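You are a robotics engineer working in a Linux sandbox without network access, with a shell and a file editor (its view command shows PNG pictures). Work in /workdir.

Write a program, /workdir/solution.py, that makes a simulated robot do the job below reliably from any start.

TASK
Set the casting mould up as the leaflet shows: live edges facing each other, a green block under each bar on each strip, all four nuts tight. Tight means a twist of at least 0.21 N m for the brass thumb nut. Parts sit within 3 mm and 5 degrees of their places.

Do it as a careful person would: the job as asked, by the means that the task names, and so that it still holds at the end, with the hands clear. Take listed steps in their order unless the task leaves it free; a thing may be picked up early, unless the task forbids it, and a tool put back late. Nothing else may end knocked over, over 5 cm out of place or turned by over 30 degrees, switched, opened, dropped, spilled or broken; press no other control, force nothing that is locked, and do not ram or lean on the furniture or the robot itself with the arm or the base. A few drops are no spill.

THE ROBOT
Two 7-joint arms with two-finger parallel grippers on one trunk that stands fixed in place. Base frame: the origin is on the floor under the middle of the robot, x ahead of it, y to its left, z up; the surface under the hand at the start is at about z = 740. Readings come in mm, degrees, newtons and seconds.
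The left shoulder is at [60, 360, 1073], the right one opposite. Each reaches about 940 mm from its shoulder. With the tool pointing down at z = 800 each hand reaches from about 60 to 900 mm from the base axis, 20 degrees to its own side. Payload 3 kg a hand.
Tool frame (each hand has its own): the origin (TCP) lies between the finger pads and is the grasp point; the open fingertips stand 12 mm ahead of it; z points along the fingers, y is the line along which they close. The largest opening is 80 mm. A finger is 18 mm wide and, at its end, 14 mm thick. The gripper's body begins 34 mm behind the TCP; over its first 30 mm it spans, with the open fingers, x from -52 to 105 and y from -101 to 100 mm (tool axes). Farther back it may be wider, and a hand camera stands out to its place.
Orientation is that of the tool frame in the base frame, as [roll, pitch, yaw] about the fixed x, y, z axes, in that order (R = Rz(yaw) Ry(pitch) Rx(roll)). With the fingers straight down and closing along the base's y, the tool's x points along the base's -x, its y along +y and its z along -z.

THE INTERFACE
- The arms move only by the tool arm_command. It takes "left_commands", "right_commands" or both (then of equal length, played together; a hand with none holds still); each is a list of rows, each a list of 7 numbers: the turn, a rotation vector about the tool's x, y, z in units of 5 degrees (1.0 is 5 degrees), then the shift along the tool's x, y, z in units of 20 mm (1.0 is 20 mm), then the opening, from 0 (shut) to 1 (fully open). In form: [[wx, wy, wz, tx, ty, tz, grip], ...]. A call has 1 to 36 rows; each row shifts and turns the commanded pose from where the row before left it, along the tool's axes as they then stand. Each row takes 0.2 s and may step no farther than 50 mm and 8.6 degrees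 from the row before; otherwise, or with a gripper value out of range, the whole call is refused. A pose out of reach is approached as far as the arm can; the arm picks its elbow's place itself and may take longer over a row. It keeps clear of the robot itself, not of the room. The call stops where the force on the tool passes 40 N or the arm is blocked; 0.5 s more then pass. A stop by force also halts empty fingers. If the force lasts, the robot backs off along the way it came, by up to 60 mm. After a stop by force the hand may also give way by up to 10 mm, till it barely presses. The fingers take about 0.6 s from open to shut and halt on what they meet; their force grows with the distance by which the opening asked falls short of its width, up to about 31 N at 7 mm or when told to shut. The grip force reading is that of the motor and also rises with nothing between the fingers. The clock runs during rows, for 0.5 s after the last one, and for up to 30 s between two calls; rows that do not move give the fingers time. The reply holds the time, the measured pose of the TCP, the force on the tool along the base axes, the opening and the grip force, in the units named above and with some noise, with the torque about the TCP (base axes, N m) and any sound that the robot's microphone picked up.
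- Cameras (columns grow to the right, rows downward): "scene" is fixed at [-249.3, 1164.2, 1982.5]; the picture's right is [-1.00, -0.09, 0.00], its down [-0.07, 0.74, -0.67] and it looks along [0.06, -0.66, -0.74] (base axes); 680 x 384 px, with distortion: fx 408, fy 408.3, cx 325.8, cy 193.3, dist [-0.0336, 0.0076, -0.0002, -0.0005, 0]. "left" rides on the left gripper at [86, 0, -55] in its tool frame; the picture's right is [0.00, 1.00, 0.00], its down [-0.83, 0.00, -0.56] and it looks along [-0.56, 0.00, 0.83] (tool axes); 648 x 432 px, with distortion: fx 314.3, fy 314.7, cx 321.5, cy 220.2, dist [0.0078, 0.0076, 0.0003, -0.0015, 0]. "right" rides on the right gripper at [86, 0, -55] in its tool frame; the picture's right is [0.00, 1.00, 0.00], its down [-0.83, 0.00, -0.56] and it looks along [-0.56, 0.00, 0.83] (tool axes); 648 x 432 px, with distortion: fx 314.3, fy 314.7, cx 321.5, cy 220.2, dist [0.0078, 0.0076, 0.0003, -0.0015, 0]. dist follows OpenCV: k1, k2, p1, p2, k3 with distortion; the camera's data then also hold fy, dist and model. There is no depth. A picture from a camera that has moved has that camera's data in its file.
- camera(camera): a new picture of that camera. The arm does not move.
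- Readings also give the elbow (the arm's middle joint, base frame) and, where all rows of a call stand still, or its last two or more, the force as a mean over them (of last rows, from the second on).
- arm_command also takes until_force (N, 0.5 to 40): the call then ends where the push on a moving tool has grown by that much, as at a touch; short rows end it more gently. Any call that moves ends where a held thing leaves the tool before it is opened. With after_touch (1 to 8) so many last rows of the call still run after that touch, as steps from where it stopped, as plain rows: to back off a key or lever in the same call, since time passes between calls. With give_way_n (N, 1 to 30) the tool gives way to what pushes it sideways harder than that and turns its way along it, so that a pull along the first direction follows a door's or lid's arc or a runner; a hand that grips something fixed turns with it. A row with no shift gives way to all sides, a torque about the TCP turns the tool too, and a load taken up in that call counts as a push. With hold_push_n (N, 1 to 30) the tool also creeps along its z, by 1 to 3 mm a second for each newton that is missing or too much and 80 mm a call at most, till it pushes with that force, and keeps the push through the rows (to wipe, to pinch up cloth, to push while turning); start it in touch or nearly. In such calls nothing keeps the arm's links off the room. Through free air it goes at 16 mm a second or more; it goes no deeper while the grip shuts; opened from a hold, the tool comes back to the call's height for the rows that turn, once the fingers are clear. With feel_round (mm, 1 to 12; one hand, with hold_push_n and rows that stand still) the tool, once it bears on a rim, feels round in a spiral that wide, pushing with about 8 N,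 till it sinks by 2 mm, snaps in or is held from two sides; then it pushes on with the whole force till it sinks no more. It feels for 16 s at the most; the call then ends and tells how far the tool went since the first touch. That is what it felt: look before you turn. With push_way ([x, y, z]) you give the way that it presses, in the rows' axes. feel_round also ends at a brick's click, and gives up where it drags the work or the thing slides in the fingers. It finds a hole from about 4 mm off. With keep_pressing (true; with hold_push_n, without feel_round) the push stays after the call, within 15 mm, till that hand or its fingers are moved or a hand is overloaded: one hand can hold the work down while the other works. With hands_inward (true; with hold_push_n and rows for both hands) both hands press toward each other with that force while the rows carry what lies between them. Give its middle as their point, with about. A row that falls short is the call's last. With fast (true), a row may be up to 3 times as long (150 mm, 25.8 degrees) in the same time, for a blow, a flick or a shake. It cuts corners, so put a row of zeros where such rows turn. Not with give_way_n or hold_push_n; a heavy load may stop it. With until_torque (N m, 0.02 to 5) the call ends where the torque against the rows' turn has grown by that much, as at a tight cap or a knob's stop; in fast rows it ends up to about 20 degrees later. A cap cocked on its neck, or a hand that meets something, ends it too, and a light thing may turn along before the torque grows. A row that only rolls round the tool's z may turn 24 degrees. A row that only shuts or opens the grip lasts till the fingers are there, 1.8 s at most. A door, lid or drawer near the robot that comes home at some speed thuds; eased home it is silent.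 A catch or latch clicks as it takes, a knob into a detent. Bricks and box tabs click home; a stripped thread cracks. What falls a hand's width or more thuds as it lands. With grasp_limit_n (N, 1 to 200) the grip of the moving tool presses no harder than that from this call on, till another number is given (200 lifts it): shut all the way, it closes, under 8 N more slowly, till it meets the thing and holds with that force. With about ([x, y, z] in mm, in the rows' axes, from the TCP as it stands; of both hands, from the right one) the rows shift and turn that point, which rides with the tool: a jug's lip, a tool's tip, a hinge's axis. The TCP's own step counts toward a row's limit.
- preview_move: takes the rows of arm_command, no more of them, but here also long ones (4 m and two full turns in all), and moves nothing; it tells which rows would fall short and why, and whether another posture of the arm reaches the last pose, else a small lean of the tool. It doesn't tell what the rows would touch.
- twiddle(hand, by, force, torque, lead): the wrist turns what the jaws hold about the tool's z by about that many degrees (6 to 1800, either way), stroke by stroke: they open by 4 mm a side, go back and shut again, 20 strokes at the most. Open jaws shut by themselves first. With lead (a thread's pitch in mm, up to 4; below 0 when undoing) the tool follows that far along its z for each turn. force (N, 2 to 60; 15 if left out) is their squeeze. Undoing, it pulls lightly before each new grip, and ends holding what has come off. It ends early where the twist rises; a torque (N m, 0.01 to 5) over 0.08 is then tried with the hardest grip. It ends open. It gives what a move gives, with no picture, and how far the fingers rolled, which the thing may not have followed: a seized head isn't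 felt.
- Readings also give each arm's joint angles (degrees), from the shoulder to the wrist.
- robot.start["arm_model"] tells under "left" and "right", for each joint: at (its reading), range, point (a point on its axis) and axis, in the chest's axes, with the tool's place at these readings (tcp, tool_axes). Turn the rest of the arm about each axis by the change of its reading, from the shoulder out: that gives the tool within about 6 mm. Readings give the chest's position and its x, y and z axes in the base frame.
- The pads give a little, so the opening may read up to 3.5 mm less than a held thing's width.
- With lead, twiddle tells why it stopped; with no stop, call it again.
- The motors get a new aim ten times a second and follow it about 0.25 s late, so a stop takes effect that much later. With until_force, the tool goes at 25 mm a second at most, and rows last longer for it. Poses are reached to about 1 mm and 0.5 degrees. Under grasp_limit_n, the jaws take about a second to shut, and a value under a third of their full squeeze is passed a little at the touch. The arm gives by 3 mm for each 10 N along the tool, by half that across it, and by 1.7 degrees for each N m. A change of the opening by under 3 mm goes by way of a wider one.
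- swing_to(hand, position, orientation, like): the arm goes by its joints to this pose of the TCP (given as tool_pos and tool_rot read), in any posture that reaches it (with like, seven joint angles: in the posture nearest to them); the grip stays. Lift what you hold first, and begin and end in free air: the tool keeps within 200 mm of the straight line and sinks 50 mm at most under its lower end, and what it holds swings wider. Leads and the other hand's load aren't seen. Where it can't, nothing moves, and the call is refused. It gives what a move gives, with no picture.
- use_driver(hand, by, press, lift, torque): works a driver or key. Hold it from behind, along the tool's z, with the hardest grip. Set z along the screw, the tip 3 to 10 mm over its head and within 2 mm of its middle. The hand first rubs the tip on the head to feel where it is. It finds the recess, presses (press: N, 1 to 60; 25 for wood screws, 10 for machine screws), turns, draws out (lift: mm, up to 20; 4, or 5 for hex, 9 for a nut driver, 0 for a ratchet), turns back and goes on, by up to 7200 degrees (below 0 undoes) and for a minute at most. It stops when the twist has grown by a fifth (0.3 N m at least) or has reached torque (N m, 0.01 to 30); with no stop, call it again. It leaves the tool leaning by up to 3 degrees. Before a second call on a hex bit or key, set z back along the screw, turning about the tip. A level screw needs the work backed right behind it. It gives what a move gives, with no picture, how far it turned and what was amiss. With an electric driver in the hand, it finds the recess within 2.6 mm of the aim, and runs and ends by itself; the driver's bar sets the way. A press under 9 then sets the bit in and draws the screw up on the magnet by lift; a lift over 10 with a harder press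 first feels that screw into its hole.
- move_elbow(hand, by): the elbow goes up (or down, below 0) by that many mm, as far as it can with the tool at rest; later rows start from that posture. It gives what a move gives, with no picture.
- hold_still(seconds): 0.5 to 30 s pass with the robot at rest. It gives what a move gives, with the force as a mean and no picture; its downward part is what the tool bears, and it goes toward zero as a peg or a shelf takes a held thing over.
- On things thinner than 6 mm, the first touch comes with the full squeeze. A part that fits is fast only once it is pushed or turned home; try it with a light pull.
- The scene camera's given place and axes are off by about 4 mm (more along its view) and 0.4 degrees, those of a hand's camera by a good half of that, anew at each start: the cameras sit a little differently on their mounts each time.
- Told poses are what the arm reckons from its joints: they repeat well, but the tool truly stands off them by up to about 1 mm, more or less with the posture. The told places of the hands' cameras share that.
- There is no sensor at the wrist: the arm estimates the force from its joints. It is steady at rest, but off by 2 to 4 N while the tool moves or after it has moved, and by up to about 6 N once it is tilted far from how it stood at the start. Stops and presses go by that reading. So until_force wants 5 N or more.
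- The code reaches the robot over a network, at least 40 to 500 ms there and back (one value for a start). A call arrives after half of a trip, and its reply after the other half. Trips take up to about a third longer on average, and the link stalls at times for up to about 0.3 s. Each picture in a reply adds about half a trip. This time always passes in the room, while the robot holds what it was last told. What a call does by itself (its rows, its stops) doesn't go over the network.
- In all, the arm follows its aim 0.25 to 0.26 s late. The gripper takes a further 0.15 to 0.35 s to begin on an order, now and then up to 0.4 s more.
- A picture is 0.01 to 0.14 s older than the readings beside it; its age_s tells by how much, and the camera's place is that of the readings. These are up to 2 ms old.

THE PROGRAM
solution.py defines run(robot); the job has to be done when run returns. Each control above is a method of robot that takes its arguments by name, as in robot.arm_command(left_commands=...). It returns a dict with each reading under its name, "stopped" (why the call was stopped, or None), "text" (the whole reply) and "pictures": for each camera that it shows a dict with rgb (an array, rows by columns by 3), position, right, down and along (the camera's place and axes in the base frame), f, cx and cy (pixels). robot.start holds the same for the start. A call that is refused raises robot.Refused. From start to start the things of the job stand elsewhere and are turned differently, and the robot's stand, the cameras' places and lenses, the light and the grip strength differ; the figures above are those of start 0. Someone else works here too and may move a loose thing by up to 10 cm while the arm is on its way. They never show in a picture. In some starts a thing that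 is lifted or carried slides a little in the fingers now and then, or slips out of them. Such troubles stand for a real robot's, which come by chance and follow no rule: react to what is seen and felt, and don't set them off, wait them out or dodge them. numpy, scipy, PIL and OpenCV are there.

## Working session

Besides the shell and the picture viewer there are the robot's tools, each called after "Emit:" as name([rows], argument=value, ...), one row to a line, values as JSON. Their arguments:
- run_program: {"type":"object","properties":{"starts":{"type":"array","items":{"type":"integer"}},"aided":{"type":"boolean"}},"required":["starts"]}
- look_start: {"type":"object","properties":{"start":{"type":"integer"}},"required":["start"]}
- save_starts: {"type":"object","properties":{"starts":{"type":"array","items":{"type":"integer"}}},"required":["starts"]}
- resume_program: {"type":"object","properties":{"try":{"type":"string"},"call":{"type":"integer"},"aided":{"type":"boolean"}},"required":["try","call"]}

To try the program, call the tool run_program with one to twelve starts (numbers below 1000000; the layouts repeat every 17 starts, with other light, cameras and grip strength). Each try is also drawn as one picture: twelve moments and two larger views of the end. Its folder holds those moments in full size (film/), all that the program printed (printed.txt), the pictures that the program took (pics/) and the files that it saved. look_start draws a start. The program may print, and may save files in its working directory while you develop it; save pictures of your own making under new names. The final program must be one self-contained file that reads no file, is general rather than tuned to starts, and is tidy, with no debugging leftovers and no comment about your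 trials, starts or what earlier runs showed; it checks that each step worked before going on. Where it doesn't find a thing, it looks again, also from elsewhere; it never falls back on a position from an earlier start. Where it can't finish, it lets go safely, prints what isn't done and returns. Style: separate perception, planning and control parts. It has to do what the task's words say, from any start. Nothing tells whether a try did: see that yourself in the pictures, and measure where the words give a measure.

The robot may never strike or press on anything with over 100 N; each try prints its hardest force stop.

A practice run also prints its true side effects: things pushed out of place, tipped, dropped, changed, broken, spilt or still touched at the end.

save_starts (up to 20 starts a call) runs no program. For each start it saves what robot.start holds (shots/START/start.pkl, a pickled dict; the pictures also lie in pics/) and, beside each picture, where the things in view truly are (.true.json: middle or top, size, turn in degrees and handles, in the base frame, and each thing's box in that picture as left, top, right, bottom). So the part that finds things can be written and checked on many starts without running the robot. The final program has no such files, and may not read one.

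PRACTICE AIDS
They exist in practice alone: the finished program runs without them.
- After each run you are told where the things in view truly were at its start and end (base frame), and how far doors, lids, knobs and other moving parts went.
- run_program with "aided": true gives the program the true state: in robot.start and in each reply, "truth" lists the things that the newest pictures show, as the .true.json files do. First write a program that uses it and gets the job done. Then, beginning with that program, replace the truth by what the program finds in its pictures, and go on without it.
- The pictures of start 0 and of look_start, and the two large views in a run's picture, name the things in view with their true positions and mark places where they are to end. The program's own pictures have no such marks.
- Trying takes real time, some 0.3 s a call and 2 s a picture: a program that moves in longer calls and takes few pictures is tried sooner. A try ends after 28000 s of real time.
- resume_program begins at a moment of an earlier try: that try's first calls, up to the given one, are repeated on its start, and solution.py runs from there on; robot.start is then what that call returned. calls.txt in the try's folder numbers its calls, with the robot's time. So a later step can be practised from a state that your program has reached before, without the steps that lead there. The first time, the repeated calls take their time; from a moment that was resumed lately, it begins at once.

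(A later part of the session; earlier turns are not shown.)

```bash
cd /workdir && cat src/00_head.py src/10_geometry.py src/20_vision.py
```

```text
"""Set up the casting mould: strips, long walls, short walls, blocks, bars, nuts.

The file has five parts: geometry, perception, planning, control and the job itself.
Lengths are in mm and angles in degrees; a pose is a 4 x 4 matrix in the robot's base frame.
"""
import collections
import contextlib
import functools
import itertools
import math
from dataclasses import dataclass, field

import cv2
import numpy as np
from scipy.spatial import ConvexHull
from scipy.spatial.transform import Rotation


# ======================================================================================
# Geometry: poses, and the shapes of the parts and of the gripper
# ======================================================================================

UP = np.array([0.0, 0.0, 1.0])
DOWN = np.diag([-1.0, 1.0, -1.0, 1.0])
TABLE_Z = 740.0
BOARD_HEIGHT = 9.0
PLATE = 18.0
FULL_OPENING = 80.0
GROOVE_DEPTH = 6.0
STUD_X, STUD_Y, STUD_TOP = 55.0, 77.0, 76.0
STUDS = [(sx * STUD_X, sy * STUD_Y) for sx in (-1, 1) for sy in (-1, 1)]


def shift(x=0.0, y=0.0, z=0.0):
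    pose = np.eye(4)
    pose[:3, 3] = x, y, z
    return pose


def turn(x=0.0, y=0.0, z=0.0):
    """The pose of a rotation vector given in degrees."""
    pose = np.eye(4)
    pose[:3, :3] = Rotation.from_rotvec([x, y, z], degrees=True).as_matrix()
    return pose


def inverse(pose):
    result = np.eye(4)
    result[:3, :3] = pose[:3, :3].T
    result[:3, 3] = -pose[:3, :3].T @ pose[:3, 3]
    return result


def transform(pose, points):
    return np.asarray(points, float) @ pose[:3, :3].T + pose[:3, 3]


def rotation_vector(pose):
    return Rotation.from_matrix(pose[:3, :3]).as_rotvec(degrees=True)


def unit(vectors):
    vectors = np.asarray(vectors, float)
    return vectors / np.maximum(np.linalg.norm(vectors, axis=-1, keepdims=True), 1e-9)


def heading(pose):
    """The direction of a pose's x axis, seen from above."""
    return math.degrees(math.atan2(pose[1, 0], pose[0, 0]))


def tilt(pose):
    return math.degrees(math.acos(np.clip(pose[2, 2], -1.0, 1.0)))


def wrap(angle, period=360.0):
    return (angle + period / 2) % period - period / 2


def distance(a, b):
    return float(np.linalg.norm(a[:3, 3] - b[:3, 3]))


def angle_between(a, b):
    return math.degrees(math.acos(np.clip((np.sum(a[:3, :3] * b[:3, :3]) - 1) / 2, -1.0, 1.0)))


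def raised(pose, height):
    return shift(z=height) @ pose


def upright(pose):
    """The pose with its z axis turned straight up by the shortest way."""
    axis = np.cross(pose[:3, 2], UP)
    if np.linalg.norm(axis) < 1e-6:
        axis = pose[:3, 1]
    result = turn(*(unit(axis) * tilt(pose))) @ pose
    result[:3, 3] = pose[:3, 3]
    return result


def rectangle(half_x, half_y, x=0.0, y=0.0):
    return np.array([(-1, -1), (1, -1), (1, 1), (-1, 1)]) * (half_x, half_y) + (x, y)


def circle(radius, count, x=0.0, y=0.0):
    angles = np.arange(count) * 2 * np.pi / count
    return radius * np.c_[np.cos(angles), np.sin(angles)] + (x, y)


def extrude(outline, low, high):
    return np.vstack([np.c_[outline, np.full(len(outline), z)] for z in (low, high)])


class Solid:
    """A convex body, kept as its corners and its bounding planes."""

    def __init__(self, corners):
        self.corners = np.asarray(corners, float)
        self.planes = np.unique(ConvexHull(self.corners).equations.round(6), axis=0)

    def depth_outside(self, points):
        return (points @ self.planes[:, :3].T + self.planes[:, 3]).max(axis=-1)

    def skin(self, spacing):
        """Points all over the surface."""
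        points = []
        for triangle in self.corners[ConvexHull(self.corners).simplices]:
            count = math.ceil(np.linalg.norm(triangle - np.roll(triangle, 1, axis=0), axis=1).max() / spacing)
            a, b = np.triu_indices(count + 1)
            points.append(np.c_[a, b - a, count - b] @ triangle / count)
        points = np.vstack(points)
        outer_first = points[np.argsort(-np.linalg.norm(points - points.mean(axis=0), axis=1))]
        return outer_first[np.unique(np.round(outer_first / spacing), axis=0, return_index=True)[1]]

    def hides(self, points, eye, margin):
        """Which points are behind or in the body, grown by the margin, as seen from the eye."""
        start = points @ self.planes[:, :3].T + self.planes[:, 3] - margin
        slope = (eye - points) @ self.planes[:, :3].T
        slope = np.where(np.abs(slope) < 1e-9, 1e-9, slope)
        crossing = -start / slope
        enters = np.where(slope < 0, crossing, 0.0).max(axis=1)
        leaves = np.where(slope > 0, crossing, 1.0).min(axis=1)
        return np.maximum(enters, 0.0) < np.minimum(leaves, 1.0)


class Shape:
    """A part in its own frame: convex solids, and sample points along its edges.

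    An edge sample holds a point, its tangent, the normals of the two faces that meet there,
    the radius by which the edge is rounded, and whether it is the rim of a recess.
    """

    def __init__(self, size, step, finest=3.5):
        self.size = np.array(size, float)
        self.step, self.finest = step, finest
        self.solids, self.self_hiding, self.coloured = [], [], []
        self.edges = np.zeros((0, 14))

    def skin(self):
        return np.vstack([solid.skin(0.6 * self.step) for solid in self.solids])

    def add_edge(self, a, b, normal_a, normal_b, radius=0.0, recess=False, step=None):
        a, b = np.asarray(a, float), np.asarray(b, float)
        count = max(1, round(np.linalg.norm(b - a) / (step or self.step)))
        inset = radius * (np.asarray(normal_a, float) + normal_b)
        points = a + (b - a) * ((np.arange(count) + 0.5) / count)[:, None] - inset
        rest = np.r_[unit(b - a), normal_a, normal_b, radius, recess]
        self.edges = np.vstack([self.edges, np.c_[points, np.tile(rest, (count, 1))]])

    def add_rim(self, outline, z, facing, radius=0.0, recess=False):
        """The border of a level face (outline anticlockwise) that looks up (1) or down (-1)."""
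        for a, b in zip(outline, np.roll(outline, -1, axis=0)):
            side = unit([b[1] - a[1], a[0] - b[0], 0.0]) * (-1 if recess else 1)
            step = min(self.step, max(np.linalg.norm(b - a) / 3, self.finest))
            self.add_edge((*a, z), (*b, z), facing * UP, side, radius, recess, step)

    def add_prism(self, outline, low, high, radius=0.0):
        self.add_rim(outline, high, 1, radius)
        self.add_rim(outline, low, -1, radius)
        for before, corner, after in zip(np.roll(outline, 1, axis=0), outline, np.roll(outline, -1, axis=0)):
            first, second = unit(corner - before), unit(after - corner)
            if first[0] * second[1] - first[1] * second[0] > 0.05:
                sharp = first @ second < 0.5
                self.add_edge((*corner, low), (*corner, high), (first[1], -first[0], 0.0),
                              (second[1], -second[0], 0.0), radius * sharp, step=min(self.step, 5.0))
        self.solids.append(Solid(extrude(outline, low, high)))


def base_shape():
    """The base plate; its origin is the middle of its top face."""
    shape = Shape((290, 190, PLATE), 9.0)
    shape.add_rim(rectangle(145, 95), 0.0, 1)
    shape.add_rim(rectangle(99.4, 49.4), 0.0, 1)
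    half = np.array([(125.6, -62.6), (125.6, -49.4), (112.6, -49.4), (112.6, 49.4), (125.6, 49.4), (125.6, 62.6)])
    shape.add_rim(np.vstack([half, -half]), 0.0, 1, recess=True)
    shape.edges[:, 13] = 1.0
    shape.solids = [Solid(extrude(rectangle(145, 95), -PLATE, 0.0))]
    shape.self_hiding = [Solid(extrude(circle(6.0, 8, x, y), 0.0, STUD_TOP)) for x, y in STUDS]
    shape.solids += [Solid(extrude(circle(4.2, 8, x, y), 0.0, STUD_TOP)) for x, y in STUDS]
    shape.coloured = [extrude(rectangle(145, 95), 0.0, 0.0)]
    return shape


def wall_shape(length, slotted):
    """A wall; the long one has two slots in its -y face."""
    shape = Shape((length, 12, 42), 7.0 if slotted else 5.0, finest=1.4)
    outline = rectangle(length / 2, 6)
    if slotted:
        slots = [(x + dx, y) for x in (-106, 106) for dx, y in ((-6.6, -6), (-6.6, -2), (6.6, -2), (6.6, -6))]
        outline = np.vstack([outline[:1], slots, outline[1:]])
    shape.add_prism(outline, -21, 21, radius=0.6)
    shape.coloured = [shape.solids[0].corners]
    return shape


def strip_shape(live_edge):
    """A timber strip with its sawn face at +y and its live edge toward -y."""
    shape = Shape((196, 38, 24), 7.0)
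    outline = np.vstack([np.c_[np.r_[-98, np.arange(-84, 85, 12), 98], live_edge], [(98, 19), (-98, 19)]])
    shape.add_prism(outline, -12, 12)
    shape.live_edge = outline[:-2]
    shape.coloured = [extrude(rectangle(98, 14.5, y=4.5), 12, 12)]
    return shape


def bar_shape():
    shape = Shape((184, 22, 12), 6.0)
    shape.add_prism(rectangle(92, 11), -6, 6, radius=0.3)
    for x in (-STUD_Y, STUD_Y):
        for facing in (1, -1):
            shape.add_rim(circle(5.05, 12, x), 6 * facing, facing, recess=True)
    shape.coloured = [extrude(rectangle(70, 11), 6, 6)]
    return shape


def block_shape():
    shape = Shape((24, 24, 22), 4.0)
    shape.add_prism(circle(12.05, 28), -11, 11, radius=1.2)
    shape.coloured = [shape.solids[0].corners]
    return shape


def nut_shape():
    """A knurled disc with a narrow collar below it."""
    shape = Shape((29, 29, 15), 4.0)
    shape.add_prism(circle(14.1, 28), -2.5, 7.5, radius=0.6)
    shape.add_prism(circle(7.8, 16), -7.5, -2.5)
    shape.edges = shape.edges[(np.abs(shape.edges[:, 2] + 2.5) > 0.01)]
    for facing in (1, -1):
        shape.add_rim(circle(4.3, 12), 7.5 * facing, facing, recess=True)
    shape.self_hiding = [Solid(extrude(circle(12.5, 12), -1.5, 6.0))]
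    shape.coloured = [solid.corners for solid in shape.solids]
    return shape


SHAPES = {
    "base": base_shape(),
    "red strip": strip_shape([-11.1, -12.8, -14.8, -16.8, -18.3, -18.9, -18.3, -16.3, -14.0, -13.8, -12.2,
                              -11.1, -10.5, -11.0, -12.0, -14.0, -17.4]),
    "yellow strip": strip_shape([-15.9, -16.7, -17.0, -18.4, -18.8, -15.3, -13.2, -12.2, -11.0, -10.0, -9.9,
                                 -11.2, -13.2, -13.5, -14.7, -16.6, -18.7]),
    "long wall": wall_shape(250, slotted=True),
    "short wall": wall_shape(106, slotted=False),
    "block": block_shape(),
    "bar": bar_shape(),
    "nut": nut_shape(),
}
ROUND = ("block", "nut")


def lowest(kind, pose):
    return min(transform(pose, solid.corners)[:, 2].min() for solid in SHAPES[kind].solids)


def finger_boxes(opening):
    """The fingers as boxes in the tool frame: rows of middle and half size."""
    gap = opening / 2
    boxes = [(0, gap + 7.0, 2, 9, 7.0, 10), (0, gap + 12, -14, 10, 8, 6), (0, gap + 18, -29, 10.5, 9, 9)]
    return np.array([(x, side * y, z, a, b, c) for side in (-1, 1) for x, y, z, a, b, c in boxes])


HAND_BOXES = np.array([(0, 0, -46, 22, 102, 11), (0, 0, -80, 32, 102, 25), (-41, 0, -67, 12, 18, 20),
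                       (91, 0, -68, 18, 14, 17), (55, 0, -88, 25, 8, 12), (0, 0, -170, 55, 55, 65)], float)
BOX_SIGNS = np.array(list(itertools.product((-1, 1), repeat=3)))


def box_corners(boxes):
    return boxes[:, None, :3] + BOX_SIGNS * boxes[:, None, 3:]


# ======================================================================================
# Perception, 1: pictures, colours and the fitting of a known shape to its edges
# ======================================================================================

def ramp(values, low, high):
    return np.clip((values - low) / (high - low), 0.0, 1.0)


def glints(rgb, metal):
    """The small, very bright patches that border on the metal's own colour."""
    bright = (rgb[..., :2].min(axis=2) > 205).astype(np.uint8)
    count, labels, stats, _ = cv2.connectedComponentsWithStats(bright)
    beside = np.bincount(labels.ravel(), cv2.dilate(metal, np.ones((7, 7), np.uint8)).ravel(), count)
    keep = (stats[:, 2:4].max(axis=1) < 150) & (beside > 0.05 * stats[:, 4])
    keep[0] = False
    return cv2.morphologyEx(np.maximum(metal, keep[labels]), cv2.MORPH_CLOSE, np.ones((3, 3), np.uint8))


def colour_map(rgb, kind):
    """For each pixel, how much it looks like the material of a kind of part (0 to 1)."""
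    smooth = cv2.GaussianBlur(rgb, (0, 0), 0.7)
    haze = 4.0 if kind == "block" else -6.0
    red, green, blue = np.log(np.maximum(smooth - haze, 4.0)).transpose(2, 0, 1)
    warm, yellow = red - green, green - blue
    if kind == "base":
        return ramp(-np.hypot(warm, yellow), -0.24, -0.14) * ramp(smooth[..., 1], 60, 115)
    if kind == "bar":
        return ramp(blue - red, -0.28, -0.14) * ramp(warm, -0.26, -0.16) * ramp(red - blue, -0.45, -0.3)
    if kind.endswith("wall"):
        return ramp(-yellow, 0.14, 0.25) * ramp(-warm, 0.05, 0.2)
    if kind == "block":
        return ramp(yellow - warm / 2, 0.52, 0.66) * ramp(-warm, 0.24, 0.4) * ramp(smooth[..., 1], 18, 26)
    if kind == "red strip":
        return ramp(warm - yellow / 2, 0.33, 0.46) * ramp(yellow, -0.12, 0.02) * ramp(smooth[..., 0], 30, 55)
    if kind == "yellow strip":
        return ramp(yellow, 0.44, 0.56) * ramp(-warm, -0.5, -0.4) * ramp(warm, 0.03, 0.13) * ramp(smooth[..., 0], 40, 70)
    if kind == "nut":
        return glints(rgb, ramp(yellow, 0.46, 0.68) * ramp(-warm, -0.55, -0.42) * ramp(warm, -0.25, -0.1))
    grey = np.hypot(warm, yellow) < 0.2
    warm, yellow = (shade - (np.median(shade[grey]) if grey.any() else 0.0) for shade in (warm, yellow))
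    if kind == "mat":
        return ramp(yellow, 0.06, 0.12) * ramp(-warm, 0.12, 0.2)
    if kind == "cloth":
        return ramp(warm, 0.38, 0.46) * ramp(yellow, 0.1, 0.2)
    if kind == "basket":
        return np.maximum(ramp(-warm - yellow, 0.12, 0.2) * ramp(-yellow, 0.0, 0.05),
                          ramp(warm, 0.2, 0.3) * ramp(-yellow, 0.0, 0.1))
    return ramp(yellow, 0.15, 0.25) * ramp(warm, 0.04, 0.12) * ramp(-warm, -0.45, -0.38)


@dataclass
class Mount:
    """How a hand's camera truly sits, relative to where it is told to be."""
    correction: np.ndarray = field(default_factory=lambda: np.eye(4))
    calibrated: bool = False


class View:
    """A picture of a hand camera with the tool's pose and opening at that moment."""

    def __init__(self, picture, tool, opening, mount):
        self.pixels = np.asarray(picture["rgb"], np.uint8)
        self.height, self.width = self.pixels.shape[:2]
        self.focal = np.array([picture["f"], picture.get("fy", picture["f"])], float)
        self.centre = np.array([picture["cx"], picture["cy"]], float)
        self.distortion = np.asarray(picture.get("dist", np.zeros(5)), float)
        self.told = shift(*picture["position"])
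        axes = np.array([picture["right"], picture["down"], picture["along"]], float).T
        self.told[:3, :3] = Rotation.from_matrix(axes).as_matrix()
        self.tool, self.opening, self.mount = tool, opening, mount
        self.rgb = self.pixels.astype(np.float32)
        self._colours, self._clear = {}, {}

    @property
    def pose(self):
        return self.told @ self.mount.correction

    @property
    def eye(self):
        return self.pose[:3, 3]

    def colour(self, kind):
        if kind not in self._colours:
            self._colours[kind] = colour_map(self.rgb, kind).astype(np.float32)
        return self._colours[kind]

    def project(self, points):
        """Pixels and depths of points given in the base frame."""
        local = transform(inverse(self.pose), points)
        depth = np.maximum(local[..., 2], 1.0)
        x, y = np.clip(local[..., 0] / depth, -4, 4), np.clip(local[..., 1] / depth, -4, 4)
        k1, k2, p1, p2, k3 = self.distortion
        r2 = x * x + y * y
        capped = np.minimum(r2, 2.0)
        scale = 1 + capped * (k1 + capped * (k2 + capped * k3))
        bent = np.stack([x * scale + 2 * p1 * x * y + p2 * (r2 + 2 * x * x),
                         y * scale + 2 * p2 * x * y + p1 * (r2 + 2 * y * y)], axis=-1)
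        return bent * self.focal + self.centre, depth

    def paint(self, bodies):
        """The mask of convex bodies, each given by its corners in the base frame."""
        mask = np.zeros((self.height, self.width), np.uint8)
        for corners in bodies:
            pixels, depth = self.project(corners)
            if (depth > 5.0).sum() >= 3:
                hull = cv2.convexHull(np.round(pixels[depth > 5.0] * 8).astype(np.int32))
                cv2.fillConvexPoly(mask, hull, 1, shift=3)
        return mask

    def paint_things(self, things):
        """The mask of (kind, pose) pairs; of the base, only the studs."""
        return self.paint([transform(pose, solid.corners) for kind, pose in things
                           for solid in SHAPES[kind].solids[kind == "base":]])

    @property
    def clear(self):
        """The mask of pixels that show neither the fingers nor the picture's border."""
        calibrated = self.mount.calibrated
        if calibrated not in self._clear:
            fingers = self.paint(transform(self.tool, box_corners(finger_boxes(self.opening))))
            grow = 9 if calibrated else 35
            clear = 1 - cv2.dilate(fingers, cv2.getStructuringElement(cv2.MORPH_ELLIPSE, (grow, grow)))
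            clear[:4], clear[-3:], clear[:, :3], clear[:, -3:] = 0, 0, 0, 0
            self._clear[calibrated] = clear.astype(np.float32)
        return self._clear[calibrated]

    @staticmethod
    def sample(image, pixels, method=cv2.INTER_LINEAR):
        grid = np.asarray(pixels, np.float32).reshape(len(pixels), -1, 2)
        values = cv2.remap(image, grid, None, method, borderMode=cv2.BORDER_CONSTANT)
        return values.reshape(pixels.shape[:-1] + image.shape[2:])

    def shows(self, points):
        return self.sample(self.clear, self.project(points)[0]) > 0.99


def hidden_by(things, points, eye, margin):
    """Which points lie behind or right beside the things, given as (kind, pose) pairs."""
    hidden = np.zeros(len(points), bool)
    if not len(points):
        return hidden
    middle = points.mean(axis=0)
    spread = np.linalg.norm(points - middle, axis=1).max()
    for kind, pose in things:
        along = np.clip((pose[:3, 3] - middle) @ (eye - middle) / np.sum((eye - middle) ** 2), 0, 1)
        if np.linalg.norm(pose[:3, 3] - middle - along * (eye - middle)) < spread + SHAPES[kind].size[0]:
            back = inverse(pose)
            for solid in SHAPES[kind].solids:
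                hidden |= solid.hides(transform(back, points), transform(back, eye), margin)
    return hidden


def visible_edges(kind, pose, view, others):
    """The edge samples that a view should show: points and tangents in the part's frame,
    the way out of the part, and which of them lie on its outline."""
    shape = SHAPES[kind]
    core, tangent, normal_a, normal_b = (shape.edges[:, i:i + 3] for i in (0, 3, 6, 9))
    radius, recess = shape.edges[:, 12:13], shape.edges[:, 13] > 0
    eye = transform(inverse(pose), view.eye)
    sight = unit(eye - core)
    facing_a, facing_b = (normal_a * sight).sum(axis=1), (normal_b * sight).sum(axis=1)
    outline = (facing_a * facing_b < 0) & ~recess
    crease = (facing_a > 0.15) & ((facing_b > 0.15) | recess)
    upright_edge = np.abs(tangent[:, 2]) > 0.9
    crease &= ~upright_edge | ((normal_a * normal_b).sum(axis=1) < 0.5)
    middle = unit(normal_a + normal_b)
    across = unit(np.cross(tangent, sight))
    across *= np.where((across * middle).sum(axis=1, keepdims=True) < 0, -1, 1)
    points = core + radius * np.where(outline[:, None], across, middle)
    keep = (outline | crease) & (np.abs((tangent * sight).sum(axis=1)) < 0.96)
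    for solid in shape.self_hiding:
        keep &= ~solid.hides(points, eye, 0.0)
    world = transform(pose, points)
    keep &= view.shows(world)
    keep[keep] = ~hidden_by(others, world[keep], view.eye, 2.5 if kind == "base" else 0.8)
    return points[keep], tangent[keep], across[keep], outline[keep]


@dataclass
class Matches:
    """Edge samples of a part with the places where a picture shows those edges."""
    view: View
    points: np.ndarray
    pixels: np.ndarray
    normals: np.ndarray
    weights: np.ndarray
    outline: np.ndarray
    lengthwise: np.ndarray

    def residuals(self, pose):
        return ((self.view.project(transform(pose, self.points))[0] - self.pixels) * self.normals).sum(axis=1)

    def hits(self, pose):
        """Which samples have a clear edge within about a pixel, or 0.7 mm where that is more."""
        depth = self.view.project(transform(pose, self.points))[1]
        return (np.abs(self.residuals(pose)) < np.maximum(1.2, 0.7 * self.view.focal[0] / depth)) & (self.weights > 0.15)


def match_edges(kind, pose, view, others, reach):
    """Search across each visible edge, up to `reach` mm, for the step in the picture."""
    points, tangents, outward, outline = visible_edges(kind, pose, view, others)
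    if len(points) < 3:
        return None
    pixels, depth = view.project(transform(pose, points))
    along = unit(view.project(transform(pose, points + 0.2 * tangents))[0] - pixels)
    normals = np.c_[along[:, 1], -along[:, 0]]
    out = view.project(transform(pose, points + 0.2 * outward))[0] - pixels
    normals *= np.where((normals * out).sum(axis=1) < 0, -1, 1)[:, None]
    span = np.maximum(reach * view.focal[0] / depth, 2.0)
    spacing = np.maximum(span / 12, 0.4)
    offsets = spacing[:, None] * np.arange(-19, 20)
    line = pixels[:, None] + offsets[..., None] * normals[:, None]
    profile = sum(view.sample(view.rgb, line + side * along[:, None], cv2.INTER_CUBIC) for side in (-1, 0, 1)) / 3
    before, after = profile[:, 3:-7], profile[:, 7:-3]
    step = np.linalg.norm(after - before, axis=2)
    contrast = step / (np.linalg.norm(after + before, axis=2) / 2 + 40.0)
    colour = view.sample(view.colour(kind), line)
    inside, outside = np.maximum(colour[:, :-10], colour[:, 2:-8]), colour[:, 10:]
    if kind == "base":
        evidence = np.where((before - after).sum(axis=2) > 0, 1.0, 0.0) * (0.2 + inside)
    elif kind == "bar":
        evidence = 0.3 + 0.7 * np.maximum(inside, outside)
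    elif kind.endswith("strip"):
        evidence = 0.05 + np.where(outline[:, None], inside * (1 - 0.6 * outside), np.maximum(inside, outside))
    else:
        evidence = np.where(outline[:, None], 0.03 + inside * (1 - 0.8 * outside), 0.5 * np.maximum(inside, outside))
    offsets = offsets[:, 5:-5]
    usable = np.zeros(step.shape, bool)
    usable[:, 1:-1] = (step[:, 1:-1] >= step[:, :-2]) & (step[:, 1:-1] > step[:, 2:])
    usable &= (np.abs(offsets) <= span[:, None]) & (view.sample(view.clear, line[:, 5:-5]) > 0.99)
    strength = usable * np.tanh(contrast / 0.2) * evidence
    best = np.clip((strength * np.exp(-0.7 * (offsets / span[:, None]) ** 2)).argmax(axis=1), 1, step.shape[1] - 2)
    rows = np.arange(len(best))
    left, peak, right = (step[rows, best + i] for i in (-1, 0, 1))
    fine = np.clip(0.5 * (left - right) / np.minimum(left - 2 * peak + right, -1e-6), -1, 1)
    found = pixels + (offsets[rows, best] + fine * spacing)[:, None] * normals
    return Matches(view, points, found, normals, ramp(strength[rows, best], 0.05, 0.35), outline,
                   np.abs(tangents[:, 0]) > 0.8)


def nudged(pose, step):
    """The pose after a shift (mm) and a turn (degrees) along its own axes."""
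    return pose @ shift(*step[:3]) @ turn(*step[3:])


def pose_error(reference, pose):
    relative = inverse(reference) @ pose
    return np.r_[relative[:3, 3], rotation_vector(relative)]


def pose_jacobian(match, pose):
    """How the residuals of the matches change with a nudge of the part's pose."""
    view = match.view
    relative = inverse(view.pose) @ pose
    local = transform(relative, match.points)
    gradient = match.normals * view.focal / local[:, 2:]
    gradient = np.c_[gradient, -(gradient * local[:, :2]).sum(axis=1) / local[:, 2]]
    own = gradient @ relative[:3, :3]
    part = np.c_[own, np.radians(np.cross(match.points, own))]
    camera = -np.c_[gradient, np.radians(np.cross(local, gradient))]
    return part, camera


@dataclass
class Fit:
    """A part's pose as the pictures show it, and how well they bear it out."""
    pose: np.ndarray
    support: float = 0.0
    count: int = 0
    spread: np.ndarray = field(default_factory=lambda: np.full(6, 99.0))
    score: float = 0.0


def fit_shape(kind, guess, views, freedom, reach=4.0, others=(), mount=None):
    """Refine a pose on the edges in the views. `freedom` is how far it may be off along and about
    its own axes. With a mount, that camera's seat on its hand is refined as well."""
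    pose = guess.copy()
    prior = 1.0 / np.r_[freedom, (3.0, 3.0, 3.0, 0.3, 0.3, 0.3) if mount else ()] ** 2
    size = len(prior)
    reaches = [reach] + [reach * 0.6 ** i for i in range(8) if reach * 0.6 ** i > 1.0] + [0.8]
    for reach in reaches:
        matches = [m for m in (match_edges(kind, pose, view, others, reach) for view in views) if m]
        if not matches:
            return Fit(guess)
        for _ in range(3):
            offset = np.r_[pose_error(guess, pose), pose_error(np.eye(4), mount.correction) if mount else ()]
            normal, slope = np.diag(prior), prior * offset
            for match in matches:
                residuals = match.residuals(pose)
                scale = max(0.35, 0.25 * reach * match.view.focal[0] / np.linalg.norm(match.view.eye - pose[:3, 3]))
                weights = match.weights / (1 + (residuals / scale) ** 2) / max(scale, 0.7) ** 2
                jacobian = np.hstack(pose_jacobian(match, pose))[:, :size]
                normal = normal + jacobian.T @ (jacobian * weights[:, None])
                slope = slope + jacobian.T @ (weights * residuals)
            step = -np.linalg.solve(normal, slope)
            pose = nudged(pose, step[:6])
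            if mount:
                mount.correction = nudged(mount.correction, step[6:])
    hits = np.concatenate([m.hits(pose) for m in matches])
    votes = np.concatenate([np.where(m.outline | (kind == "base"), 1.0, 0.4) for m in matches])
    lengthwise = np.concatenate([m.lengthwise for m in matches])
    support = float(hits @ votes / (votes.sum() + 2.0))
    if kind not in ROUND and (~lengthwise).sum() > 10:
        support = math.sqrt(support * (hits @ (votes * ~lengthwise) + 1) / (votes @ ~lengthwise + 2))
    return Fit(pose, support, int(hits.sum()), np.sqrt(np.diag(np.linalg.inv(normal)))[:6])


def colour_agreement(kind, pose, views, others=()):
    """The share of the part's picture that has its colour, and of a band around it that has too."""
    shape = SHAPES[kind]
    sums = np.zeros(4)
    for view in views:
        body = view.paint([transform(pose, solid.corners) for solid in shape.solids])
        if not body.any():
            continue
        x, y, width, height = cv2.boundingRect(body)
        window = np.s_[max(y - 12, 0):y + height + 12, max(x - 12, 0):x + width + 12]
        core = transform(pose, 0.8 * shape.skin)
        in_front = [thing for thing in others if hidden_by([thing], core, view.eye, -0.5).any()]
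        unhidden, open_ground = (view.clear[window] * (1 - cv2.dilate(view.paint_things(things)[window], np.ones((3, 3))))
                                 for things in (in_front, others))
        face = view.paint([transform(pose, corners) for corners in shape.coloured])[window]
        inner = cv2.erode(face, np.ones((3, 3), np.uint8)) * unhidden
        band = int(np.clip(2.5 * view.focal[0] / np.linalg.norm(view.eye - pose[:3, 3]), 3, 8))
        grown = [cv2.dilate(body[window], np.ones((2 * n + 1, 2 * n + 1), np.uint8)) for n in (1, band + 1)]
        ring = (grown[1] - grown[0]) * open_ground
        colour = view.colour(kind)[window]
        sums += (colour * inner).sum(), inner.sum(), (colour * ring).sum(), ring.sum()
    return sums[0] / (sums[1] + 10.0), sums[2] / (sums[3] + 10.0)
```

```bash
cd /workdir && cat src/30_search.py src/35_bench.py
```

```text
# ======================================================================================
# Perception, 2: finding parts in a set of pictures
# ======================================================================================

SURE_SCORE = {"bar": 0.72, "nut": 0.58, "block": 0.66}
FAIR_SCORE = 0.42


class Plan:
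    """A square grid over a patch of the bench, onto which pictures are laid at a chosen height."""

    def __init__(self, low, high, cell):
        self.low, self.cell = np.array(low, float), cell
        self.xy = np.stack(np.meshgrid(*(np.arange(a, b, cell) for a, b in zip(low, high))), axis=-1)

    def lay(self, views, layer, heights):
        """The mean over the views of what `layer(view)` shows at all of the heights at once."""
        total, weight = 0.0, 0.0
        for view in views:
            pixels = [view.project(np.dstack([self.xy, np.full(self.xy.shape[:2], z)]))[0] for z in heights]
            value = np.min([view.sample(layer(view), p) for p in pixels], axis=0)
            seen = np.min([view.sample(view.clear, p) for p in pixels], axis=0)
            seen = seen / np.sum((self.xy - view.eye[:2]) ** 2 + (view.eye[2] - heights[0]) ** 2 / 2, axis=2)
            seen = seen[..., None] if value.ndim == 3 else seen
            total, weight = total + seen * value, weight + seen
        return (total / np.maximum(weight, 1e-12)).astype(np.float32)

    def cover(self, things, margin):
        """The mask of cells under the things."""
        mask = np.zeros(self.xy.shape[:2], np.uint8)
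        for kind, pose in things:
            for solid in SHAPES[kind].solids:
                cells = (transform(pose, solid.corners)[:, :2] - self.low) / self.cell
                cv2.fillConvexPoly(mask, cv2.convexHull(np.round(cells).astype(np.int32)), 1)
        return cv2.distanceTransform(1 - mask, cv2.DIST_L2, 3) <= margin / self.cell

    def peaks(self, image, template, length, width, count):
        """Where a template of this length and width fits best: (strength, x, y, heading)."""
        rows, columns = image.shape[:2]
        side = int(math.hypot(rows, columns))
        best, angles = np.zeros((rows, columns), np.float32), np.zeros((rows, columns))
        for angle in np.arange(0, 180, max(3.0, 500 / length)) if length > 30 else (0, 45):
            warp = cv2.getRotationMatrix2D((columns / 2, rows / 2), angle, 1.0)
            warp[:, 2] += (side - columns) / 2, (side - rows) / 2
            turned = cv2.warpAffine(image, warp, (side, side))

            def means(along, across, *offsets):
                blurred = cv2.blur(turned, (round(along / self.cell) | 1, round(across / self.cell) | 1))
                return [np.roll(blurred, (-round(y / self.cell), -round(x / self.cell)), (0, 1)) for x, y in offsets]

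            strength = cv2.warpAffine(template(means, length, width), warp, (columns, rows), flags=cv2.WARP_INVERSE_MAP)
            angles[strength > best] = angle
            best = np.maximum(best, strength)
        found = []
        while len(found) < count and best.max() > 0.1:
            cell = np.unravel_index(best.argmax(), best.shape)
            found.append((float(best[cell]), *self.xy[cell], angles[cell]))
            local = (self.xy - self.xy[cell]) @ turn(z=angles[cell])[:2, :2]
            best[(np.abs(local) < (0.5 * length + 6, 0.5 * width + 9)).all(axis=2)] = 0
        return found


def patch_template(means, length, width):
    """A patch of a colour with none of that colour around it."""
    flanks = means(length, 9, (0, width / 2 + 10), (0, -width / 2 - 10))
    ends = means(9, width, (length / 2 + 10, 0), (-length / 2 - 10, 0))
    return means(length, width, (0, 0))[0] - 0.3 * sum(flanks) - 0.15 * sum(ends)


def bar_template(means, length, width):
    """A grey band, greyer, lighter or darker than both sides, with a dark spot near each end."""
    band, left, right = means(length - 50, 9, (0, 0), (0, width / 2 + 9), (0, -width / 2 - 9))
    steps = np.stack([band - left, band - right])
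    ridge = np.maximum(steps[..., 1].min(axis=0), -steps[..., 1].max(axis=0))
    sides = np.maximum(steps[..., 0].min(axis=0), 0.6 * np.tanh(4 * ridge))
    spots = means(6, 6, (STUD_Y, 0), (STUD_Y - 15, 0), (-STUD_Y, 0), (15 - STUD_Y, 0))
    holes = np.minimum(*((spots[i + 1] - spots[i]) @ (0.3, 1.0) for i in (0, 2)))
    return (band[..., 0] * sides * (0.3 + 0.7 * np.tanh(5 * np.maximum(holes, 0)))).astype(np.float32)


def bar_layer(view):
    return np.dstack([view.colour("bar"), np.log((view.rgb[..., 1] + 20.0) / 140)])


def attitudes(kind, fallen):
    """The ways a part can rest: groups of turns that give the same outline from above."""
    half, over, side = turn(z=180), turn(x=180), turn(x=90)
    if kind in ROUND or kind == "base" or (kind in ("bar", "short wall") and not fallen):
        return [[np.eye(4)]]
    if kind in ("bar", "short wall"):
        return [[np.eye(4)], [side]]
    if not fallen:
        return [[np.eye(4), half]]
    if kind == "long wall":
        return [[np.eye(4), half], [side, inverse(side)]]
    return [[np.eye(4), half, over, half @ over], [inverse(side), half @ inverse(side)]]


def judged(kind, fit, views, others):
    """The fit with its score: do both the edges and the colours bear it out?"""
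    inside, around = colour_agreement(kind, fit.pose, views, others)
    if kind in ("bar", "base"):
        around = 0.0
    fit.score = fit.support * min(1.0, 0.2 + inside) * (1 - around) * min(1.0, fit.count / 15)
    if kind not in ROUND:
        rolled = math.degrees(math.asin(np.abs(fit.pose[2, 1:3]).min()))
        fit.score *= 1 - 0.3 * ramp(rolled, 3.0, 8.0)
    return fit


def showing(views, point, count):
    """The nearest few views that have the point in their picture."""
    def within(view):
        pixel, depth = view.project(point)
        return depth > 20 and -40 < pixel[0] < view.width + 40 and -40 < pixel[1] < view.height + 40
    return sorted(filter(within, views), key=lambda view: np.linalg.norm(view.eye - point))[:count]


def refit(kind, guess, views, others, play=5.0):
    """Fit a resting part whose pose is known to within about `play` mm."""
    if kind in ROUND:
        freedom = (play, play, play, 8.0, 8.0, 0.01)
    elif kind == "base":
        freedom = (play, play, 0.5, 0.05, 0.05, play / 2)
    else:
        freedom = (play, play, play / 2, 1.0, 2.0, play / 2)
    return judged(kind, fit_shape(kind, guess, views, freedom, play, others), views, others)


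def best_lean(kind, fit, views, others):
    """Try other leans of a nut's or block's axis, unless it clearly fits as it is."""
    if fit.score > 0.85 or fit.score < 0.1:
        return fit
    leans = (30, 60, 90, 130) if kind == "nut" else (35, 90)
    middle, few = shift(*fit.pose[:3, 3]), views[:3]
    turns = [np.eye(4), turn(x=180)] + [turn(z=z) @ turn(x=lean) for lean in leans for z in range(0, 360, 45)]
    rough = [judged(kind, fit_shape(kind, middle @ t, few, (3, 3, 3, 12, 12, 0.01), 2.5, others), few, others)
             for t in turns]
    fits = [refit(kind, f.pose, views, others, 2.0) for f in sorted(rough, key=lambda f: -f.score)[:3]]
    return max([fit] + fits, key=lambda f: f.score - 0.03 * (tilt(f.pose) > 5))


def search(kind, views, plan, known, count, levels=(TABLE_Z, TABLE_Z + BOARD_HEIGHT), fallen=False):
    """Up to `count` parts of a kind that the views show on the plan, apart from the known things."""
    solid = [thing for thing in known if thing[0] != "base"]
    guesses = []
    for turns, level in itertools.product(attitudes(kind, fallen), levels):
        length, width, height = np.abs(turns[0][:3, :3]) @ SHAPES[kind].size
        top = level + height
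        if kind == "bar":
            image, template = plan.lay(views, bar_layer, [top]), bar_template
        else:
            heights = [top] if kind == "base" or kind.endswith("strip") else [level + 0.3 * height, top - 1]
            free = ~plan.cover([(k, pose) for k, pose in solid if level + 3 < pose[2, 3] < top + 12], 3)
            image, template = plan.lay(views, lambda view: view.colour(kind), heights) * free, patch_template
        if kind in ROUND:
            length, width = 0.85 * length, 0.85 * width
        for strength, x, y, angle in plan.peaks(image, template, length, width, count + 3):
            middle = shift(x, y, top if kind == "base" else level + height / 2) @ turn(z=angle)
            guesses += [(strength, middle @ t) for t in turns]
    strongest = max((strength for strength, _ in guesses), default=0.0)
    fits = [refit(kind, pose, showing(views, pose[:3, 3], 5), known, 5.0 if kind in ROUND else 8.0)
            for strength, pose in guesses if strength > 0.25 * strongest]

    def taken(fit):
        return any(overlap(kind, fit.pose, *thing) for thing in solid + [(kind, f.pose) for f in found])

    found = []
    for fit in sorted(fits, key=lambda fit: -fit.score):
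        if fit.score > 0.1 and not taken(fit):
            near = showing(views, fit.pose[:3, 3], 5)
            fit = best_lean(kind, fit, near, known) if kind in ROUND else refit(kind, fit.pose, near, known, 3.0)
            if fit.score > 0.3 and TABLE_Z - 6 < lowest(kind, fit.pose) < max(levels) + 12 and not taken(fit):
                found.append(fit)
    return sorted(found, key=lambda fit: -fit.score)[:count]


def overlap(kind, pose, other_kind, other_pose):
    """Whether a part would stand well inside another thing."""
    line = np.outer(np.linspace(-0.4, 0.4, 9), (SHAPES[kind].size[0], 0, 0))
    points = transform(inverse(other_pose) @ pose, line)
    return bool(np.mean(SHAPES[other_kind].solids[0].depth_outside(points) < (10.0 if kind == other_kind else 5.0)) > 0.4)


def confirm(kind, guess, views, others):
    """The fit of a part that should be near the guess, or None if the views don't bear that out."""
    starts = [guess, guess @ turn(z=180)] if kind == "long wall" else [guess]
    for play in (3.0, 8.0):
        fit = max((refit(kind, start, views, others, play) for start in starts), key=lambda fit: fit.score)
        if kind in ROUND:
            fit = best_lean(kind, fit, views, others)
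        if fit.score > (0.6 if kind in ROUND else 0.45):
            return fit
    return None


def fit_held(kind, guess, view, others):
    """The fit of a part between the fingers. One picture tells little about distance, so the simplest
    account wins: the part is where it was taken, or it has slid down, or it has moved along the pads."""
    def fitted(along, down, swing, reach):
        sideways = 1.5 if kind.endswith("strip") else 0.4
        freedom = (along, sideways, down, 0.7, swing, 0.01 if kind in ROUND else sideways)
        return judged(kind, fit_shape(kind, guess, [view], freedom, reach, others), [view], others)

    best = fitted(0.3, 0.3, 0.4, 2.0)
    moved = np.linalg.norm(pose_error(guess, best.pose)[[0, 2]]) > 1.0
    if moved or best.score < 0.6:
        slid = max((fitted(0.3, play, play / 3, play) for play in (4.0, 10.0)), key=lambda fit: fit.score)
        if slid.pose[2, 3] < guess[2, 3] and slid.score > best.score + (-0.03 if moved else 0.1):
            best = slid
    for play in (4.0, 8.0, 14.0):
        if best.score < 0.6:
            best = max(best, fitted(play, play, 1.5 * play, play), key=lambda fit: fit.score + 0.17 * (fit is best))
    return best

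# ======================================================================================
# Perception, 3: what else is on the bench
# ======================================================================================

LEAFLET_WIDTH, LEAFLET_LENGTH, LEAFLET_LEAN = 420.0, 300.0, 60.0
MAT_SIZE, BOARD_SIZE = (420.0, 372.0), (300.0, 246.0)
BASKET_HEIGHT, CLOTH_HEIGHT, RIB_HEIGHT = 102.0, 70.0, 7.5


def leaflet_points(foot, across, up):
    """A grid of points on the face of the leaflet, whose lower edge runs along the foot's y."""
    rise, side = np.meshgrid(up, across, indexing="ij")
    return transform(foot @ turn(y=-LEAFLET_LEAN), np.dstack([rise, side, 0 * rise]))


def find_leaflet(views, base):
    """The foot of the leaning plane behind the base on which all views show the same drawing."""
    views = showing(views, base[:3, 3] + (250, 0, 60), 5)
    greys = [np.log(view.rgb[..., 1] + 20.0) for view in views]

    def laid(foot, across, up):
        for view, grey in zip(views, greys):
            pixels = view.project(leaflet_points(foot, across, up))[0]
            yield view.sample(grey, pixels), (view.sample(view.clear, pixels) > 0.99).astype(np.float32)

    def agreement(foot):
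        details = [(grey - cv2.blur(grey * seen, (9, 9)) / (cv2.blur(seen, (9, 9)) + 1e-6)) * seen
                   for grey, seen in laid(foot, np.arange(-170, 171, 4.0), np.arange(10, 200, 4.0))]
        own = sum(np.sum(detail ** 2) for detail in details)
        return (np.sum(sum(details) ** 2) - own) / (own + 1e-6)

    middle = shift(*base[:2, 3], TABLE_Z)
    foot = max((middle @ shift(x) @ turn(z=angle) for x in range(110, 300, 5) for angle in range(-15, 16, 3)),
               key=agreement)
    if agreement(foot) < 0.15:
        return None
    across = np.arange(-340, 341, 4.0)
    pictures = list(laid(foot, across, np.arange(10, 160, 4.0)))
    steps = sum(((grey[:, 3:] - grey[:, :-3]) * seen[:, 3:] * seen[:, :-3]).clip(-0.3, 0.3).sum(axis=0)
                for grey, seen in pictures)
    span = round(LEAFLET_WIDTH / 4)
    return foot @ shift(y=across[(steps[:-span] - steps[span:]).argmax()] + 6 + LEAFLET_WIDTH / 2)


def patches(mask, plan, least):
    """The mask without what is narrower than `least` mm."""
    size = round(least / plan.cell) | 1
    closed = cv2.morphologyEx(mask.astype(np.uint8), cv2.MORPH_CLOSE, np.ones((3, 3), np.uint8))
    return cv2.morphologyEx(closed, cv2.MORPH_OPEN, cv2.getStructuringElement(cv2.MORPH_ELLIPSE, (size, size)))


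def filled(mask):
    """The mask with each of its patches grown to its convex hull."""
    result = np.zeros_like(mask)
    for outline in cv2.findContours(mask, cv2.RETR_EXTERNAL, cv2.CHAIN_APPROX_SIMPLE)[0]:
        cv2.fillConvexPoly(result, cv2.convexHull(outline), 1)
    return result


def sheets(image, plan, size, count):
    """The masks of up to `count` rectangles of a known size that stand out in the image."""
    found = plan.peaks(image.astype(np.float32), patch_template, *size, count)
    return [(np.abs((plan.xy - (x, y)) @ turn(z=angle)[:2, :2]) < np.divide(size, 2)).all(axis=2)
            for strength, x, y, angle in found if strength > 0.35]


class Bench:
    """The bench apart from the parts: how high it is, and where there is room to put a thing down."""

    def __init__(self, views, plan, things):
        def seen(kind, *heights):
            return plan.lay(views, lambda view: view.colour(kind), [TABLE_Z + height for height in heights])

        self.plan = plan
        parts = plan.cover(things[1:], 6)
        cloth = patches((seen("cloth", 12) > 0.35) & ~parts, plan, 50)
        basket = filled(patches(seen("basket", 20, 100) > 0.5, plan, 75))
        inward = cv2.distanceTransform(cloth, cv2.DIST_L2, 3) * plan.cell
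        self.height = TABLE_Z + np.maximum(cloth * np.minimum(CLOTH_HEIGHT, 20 + 1.3 * inward),
                                           BASKET_HEIGHT * cv2.dilate(basket, np.ones((5, 5), np.uint8)))
        self.room, self.ribbed = np.zeros_like(parts), np.zeros_like(parts)
        for mat in sheets(np.where(plan.cover(things, 0), 0.7, seen("mat", 0)), plan, MAT_SIZE, 1):
            self.room |= mat
        wood = seen("wood", BOARD_HEIGHT)
        grey = plan.lay(views, lambda view: np.log(view.rgb[..., 1] + 20.0), [TABLE_Z + BOARD_HEIGHT + 3])
        lines = cv2.morphologyEx(grey, cv2.MORPH_BLACKHAT, np.ones((5, 5), np.uint8)) > 0.15
        for board in sheets(np.where(parts, 0.6, wood), plan, BOARD_SIZE, 2):
            self.height[board] = np.maximum(self.height[board], TABLE_Z + BOARD_HEIGHT)
            inner = cv2.erode(board.astype(np.uint8), np.ones((9, 9), np.uint8)) > 0
            ribbed = (inner & lines & ~plan.cover(things, 20)).sum() > 8
            self.room[board], self.ribbed[inner] = not ribbed, ribbed
        self.leaflet = find_leaflet(views, things[0][1])
        self.points = self.raised_points()

    def is_ribbed(self, point):
        column, row = np.clip(np.round((point - self.plan.low) / self.plan.cell), 0, np.subtract(self.ribbed.shape[::-1], 1))
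        return bool(self.ribbed[int(row), int(column)])

    def raised_points(self):
        """Points on all that stands above the table."""
        covered = self.height > TABLE_Z
        points = [np.c_[self.plan.xy[covered], self.height[covered]]]
        for z in np.arange(TABLE_Z + 15, self.height.max(), 12.0):
            above = (self.height > z).astype(np.uint8)
            rim = above > cv2.erode(above, np.ones((3, 3), np.uint8))
            points.append(np.c_[self.plan.xy[rim], np.full(rim.sum(), z)])
        if self.leaflet is not None:
            half = LEAFLET_WIDTH / 2 + 5
            face = leaflet_points(self.leaflet, np.arange(-half, half + 1, 8.0), np.arange(0, LEAFLET_LENGTH, 8.0))
            points += [face.reshape(-1, 3)]
            points += [edge + self.leaflet[:3, 0] * depth for edge in (face[:, 0], face[:, -1]) for depth in (15, 30, 45, 60)]
        return np.vstack(points)
```

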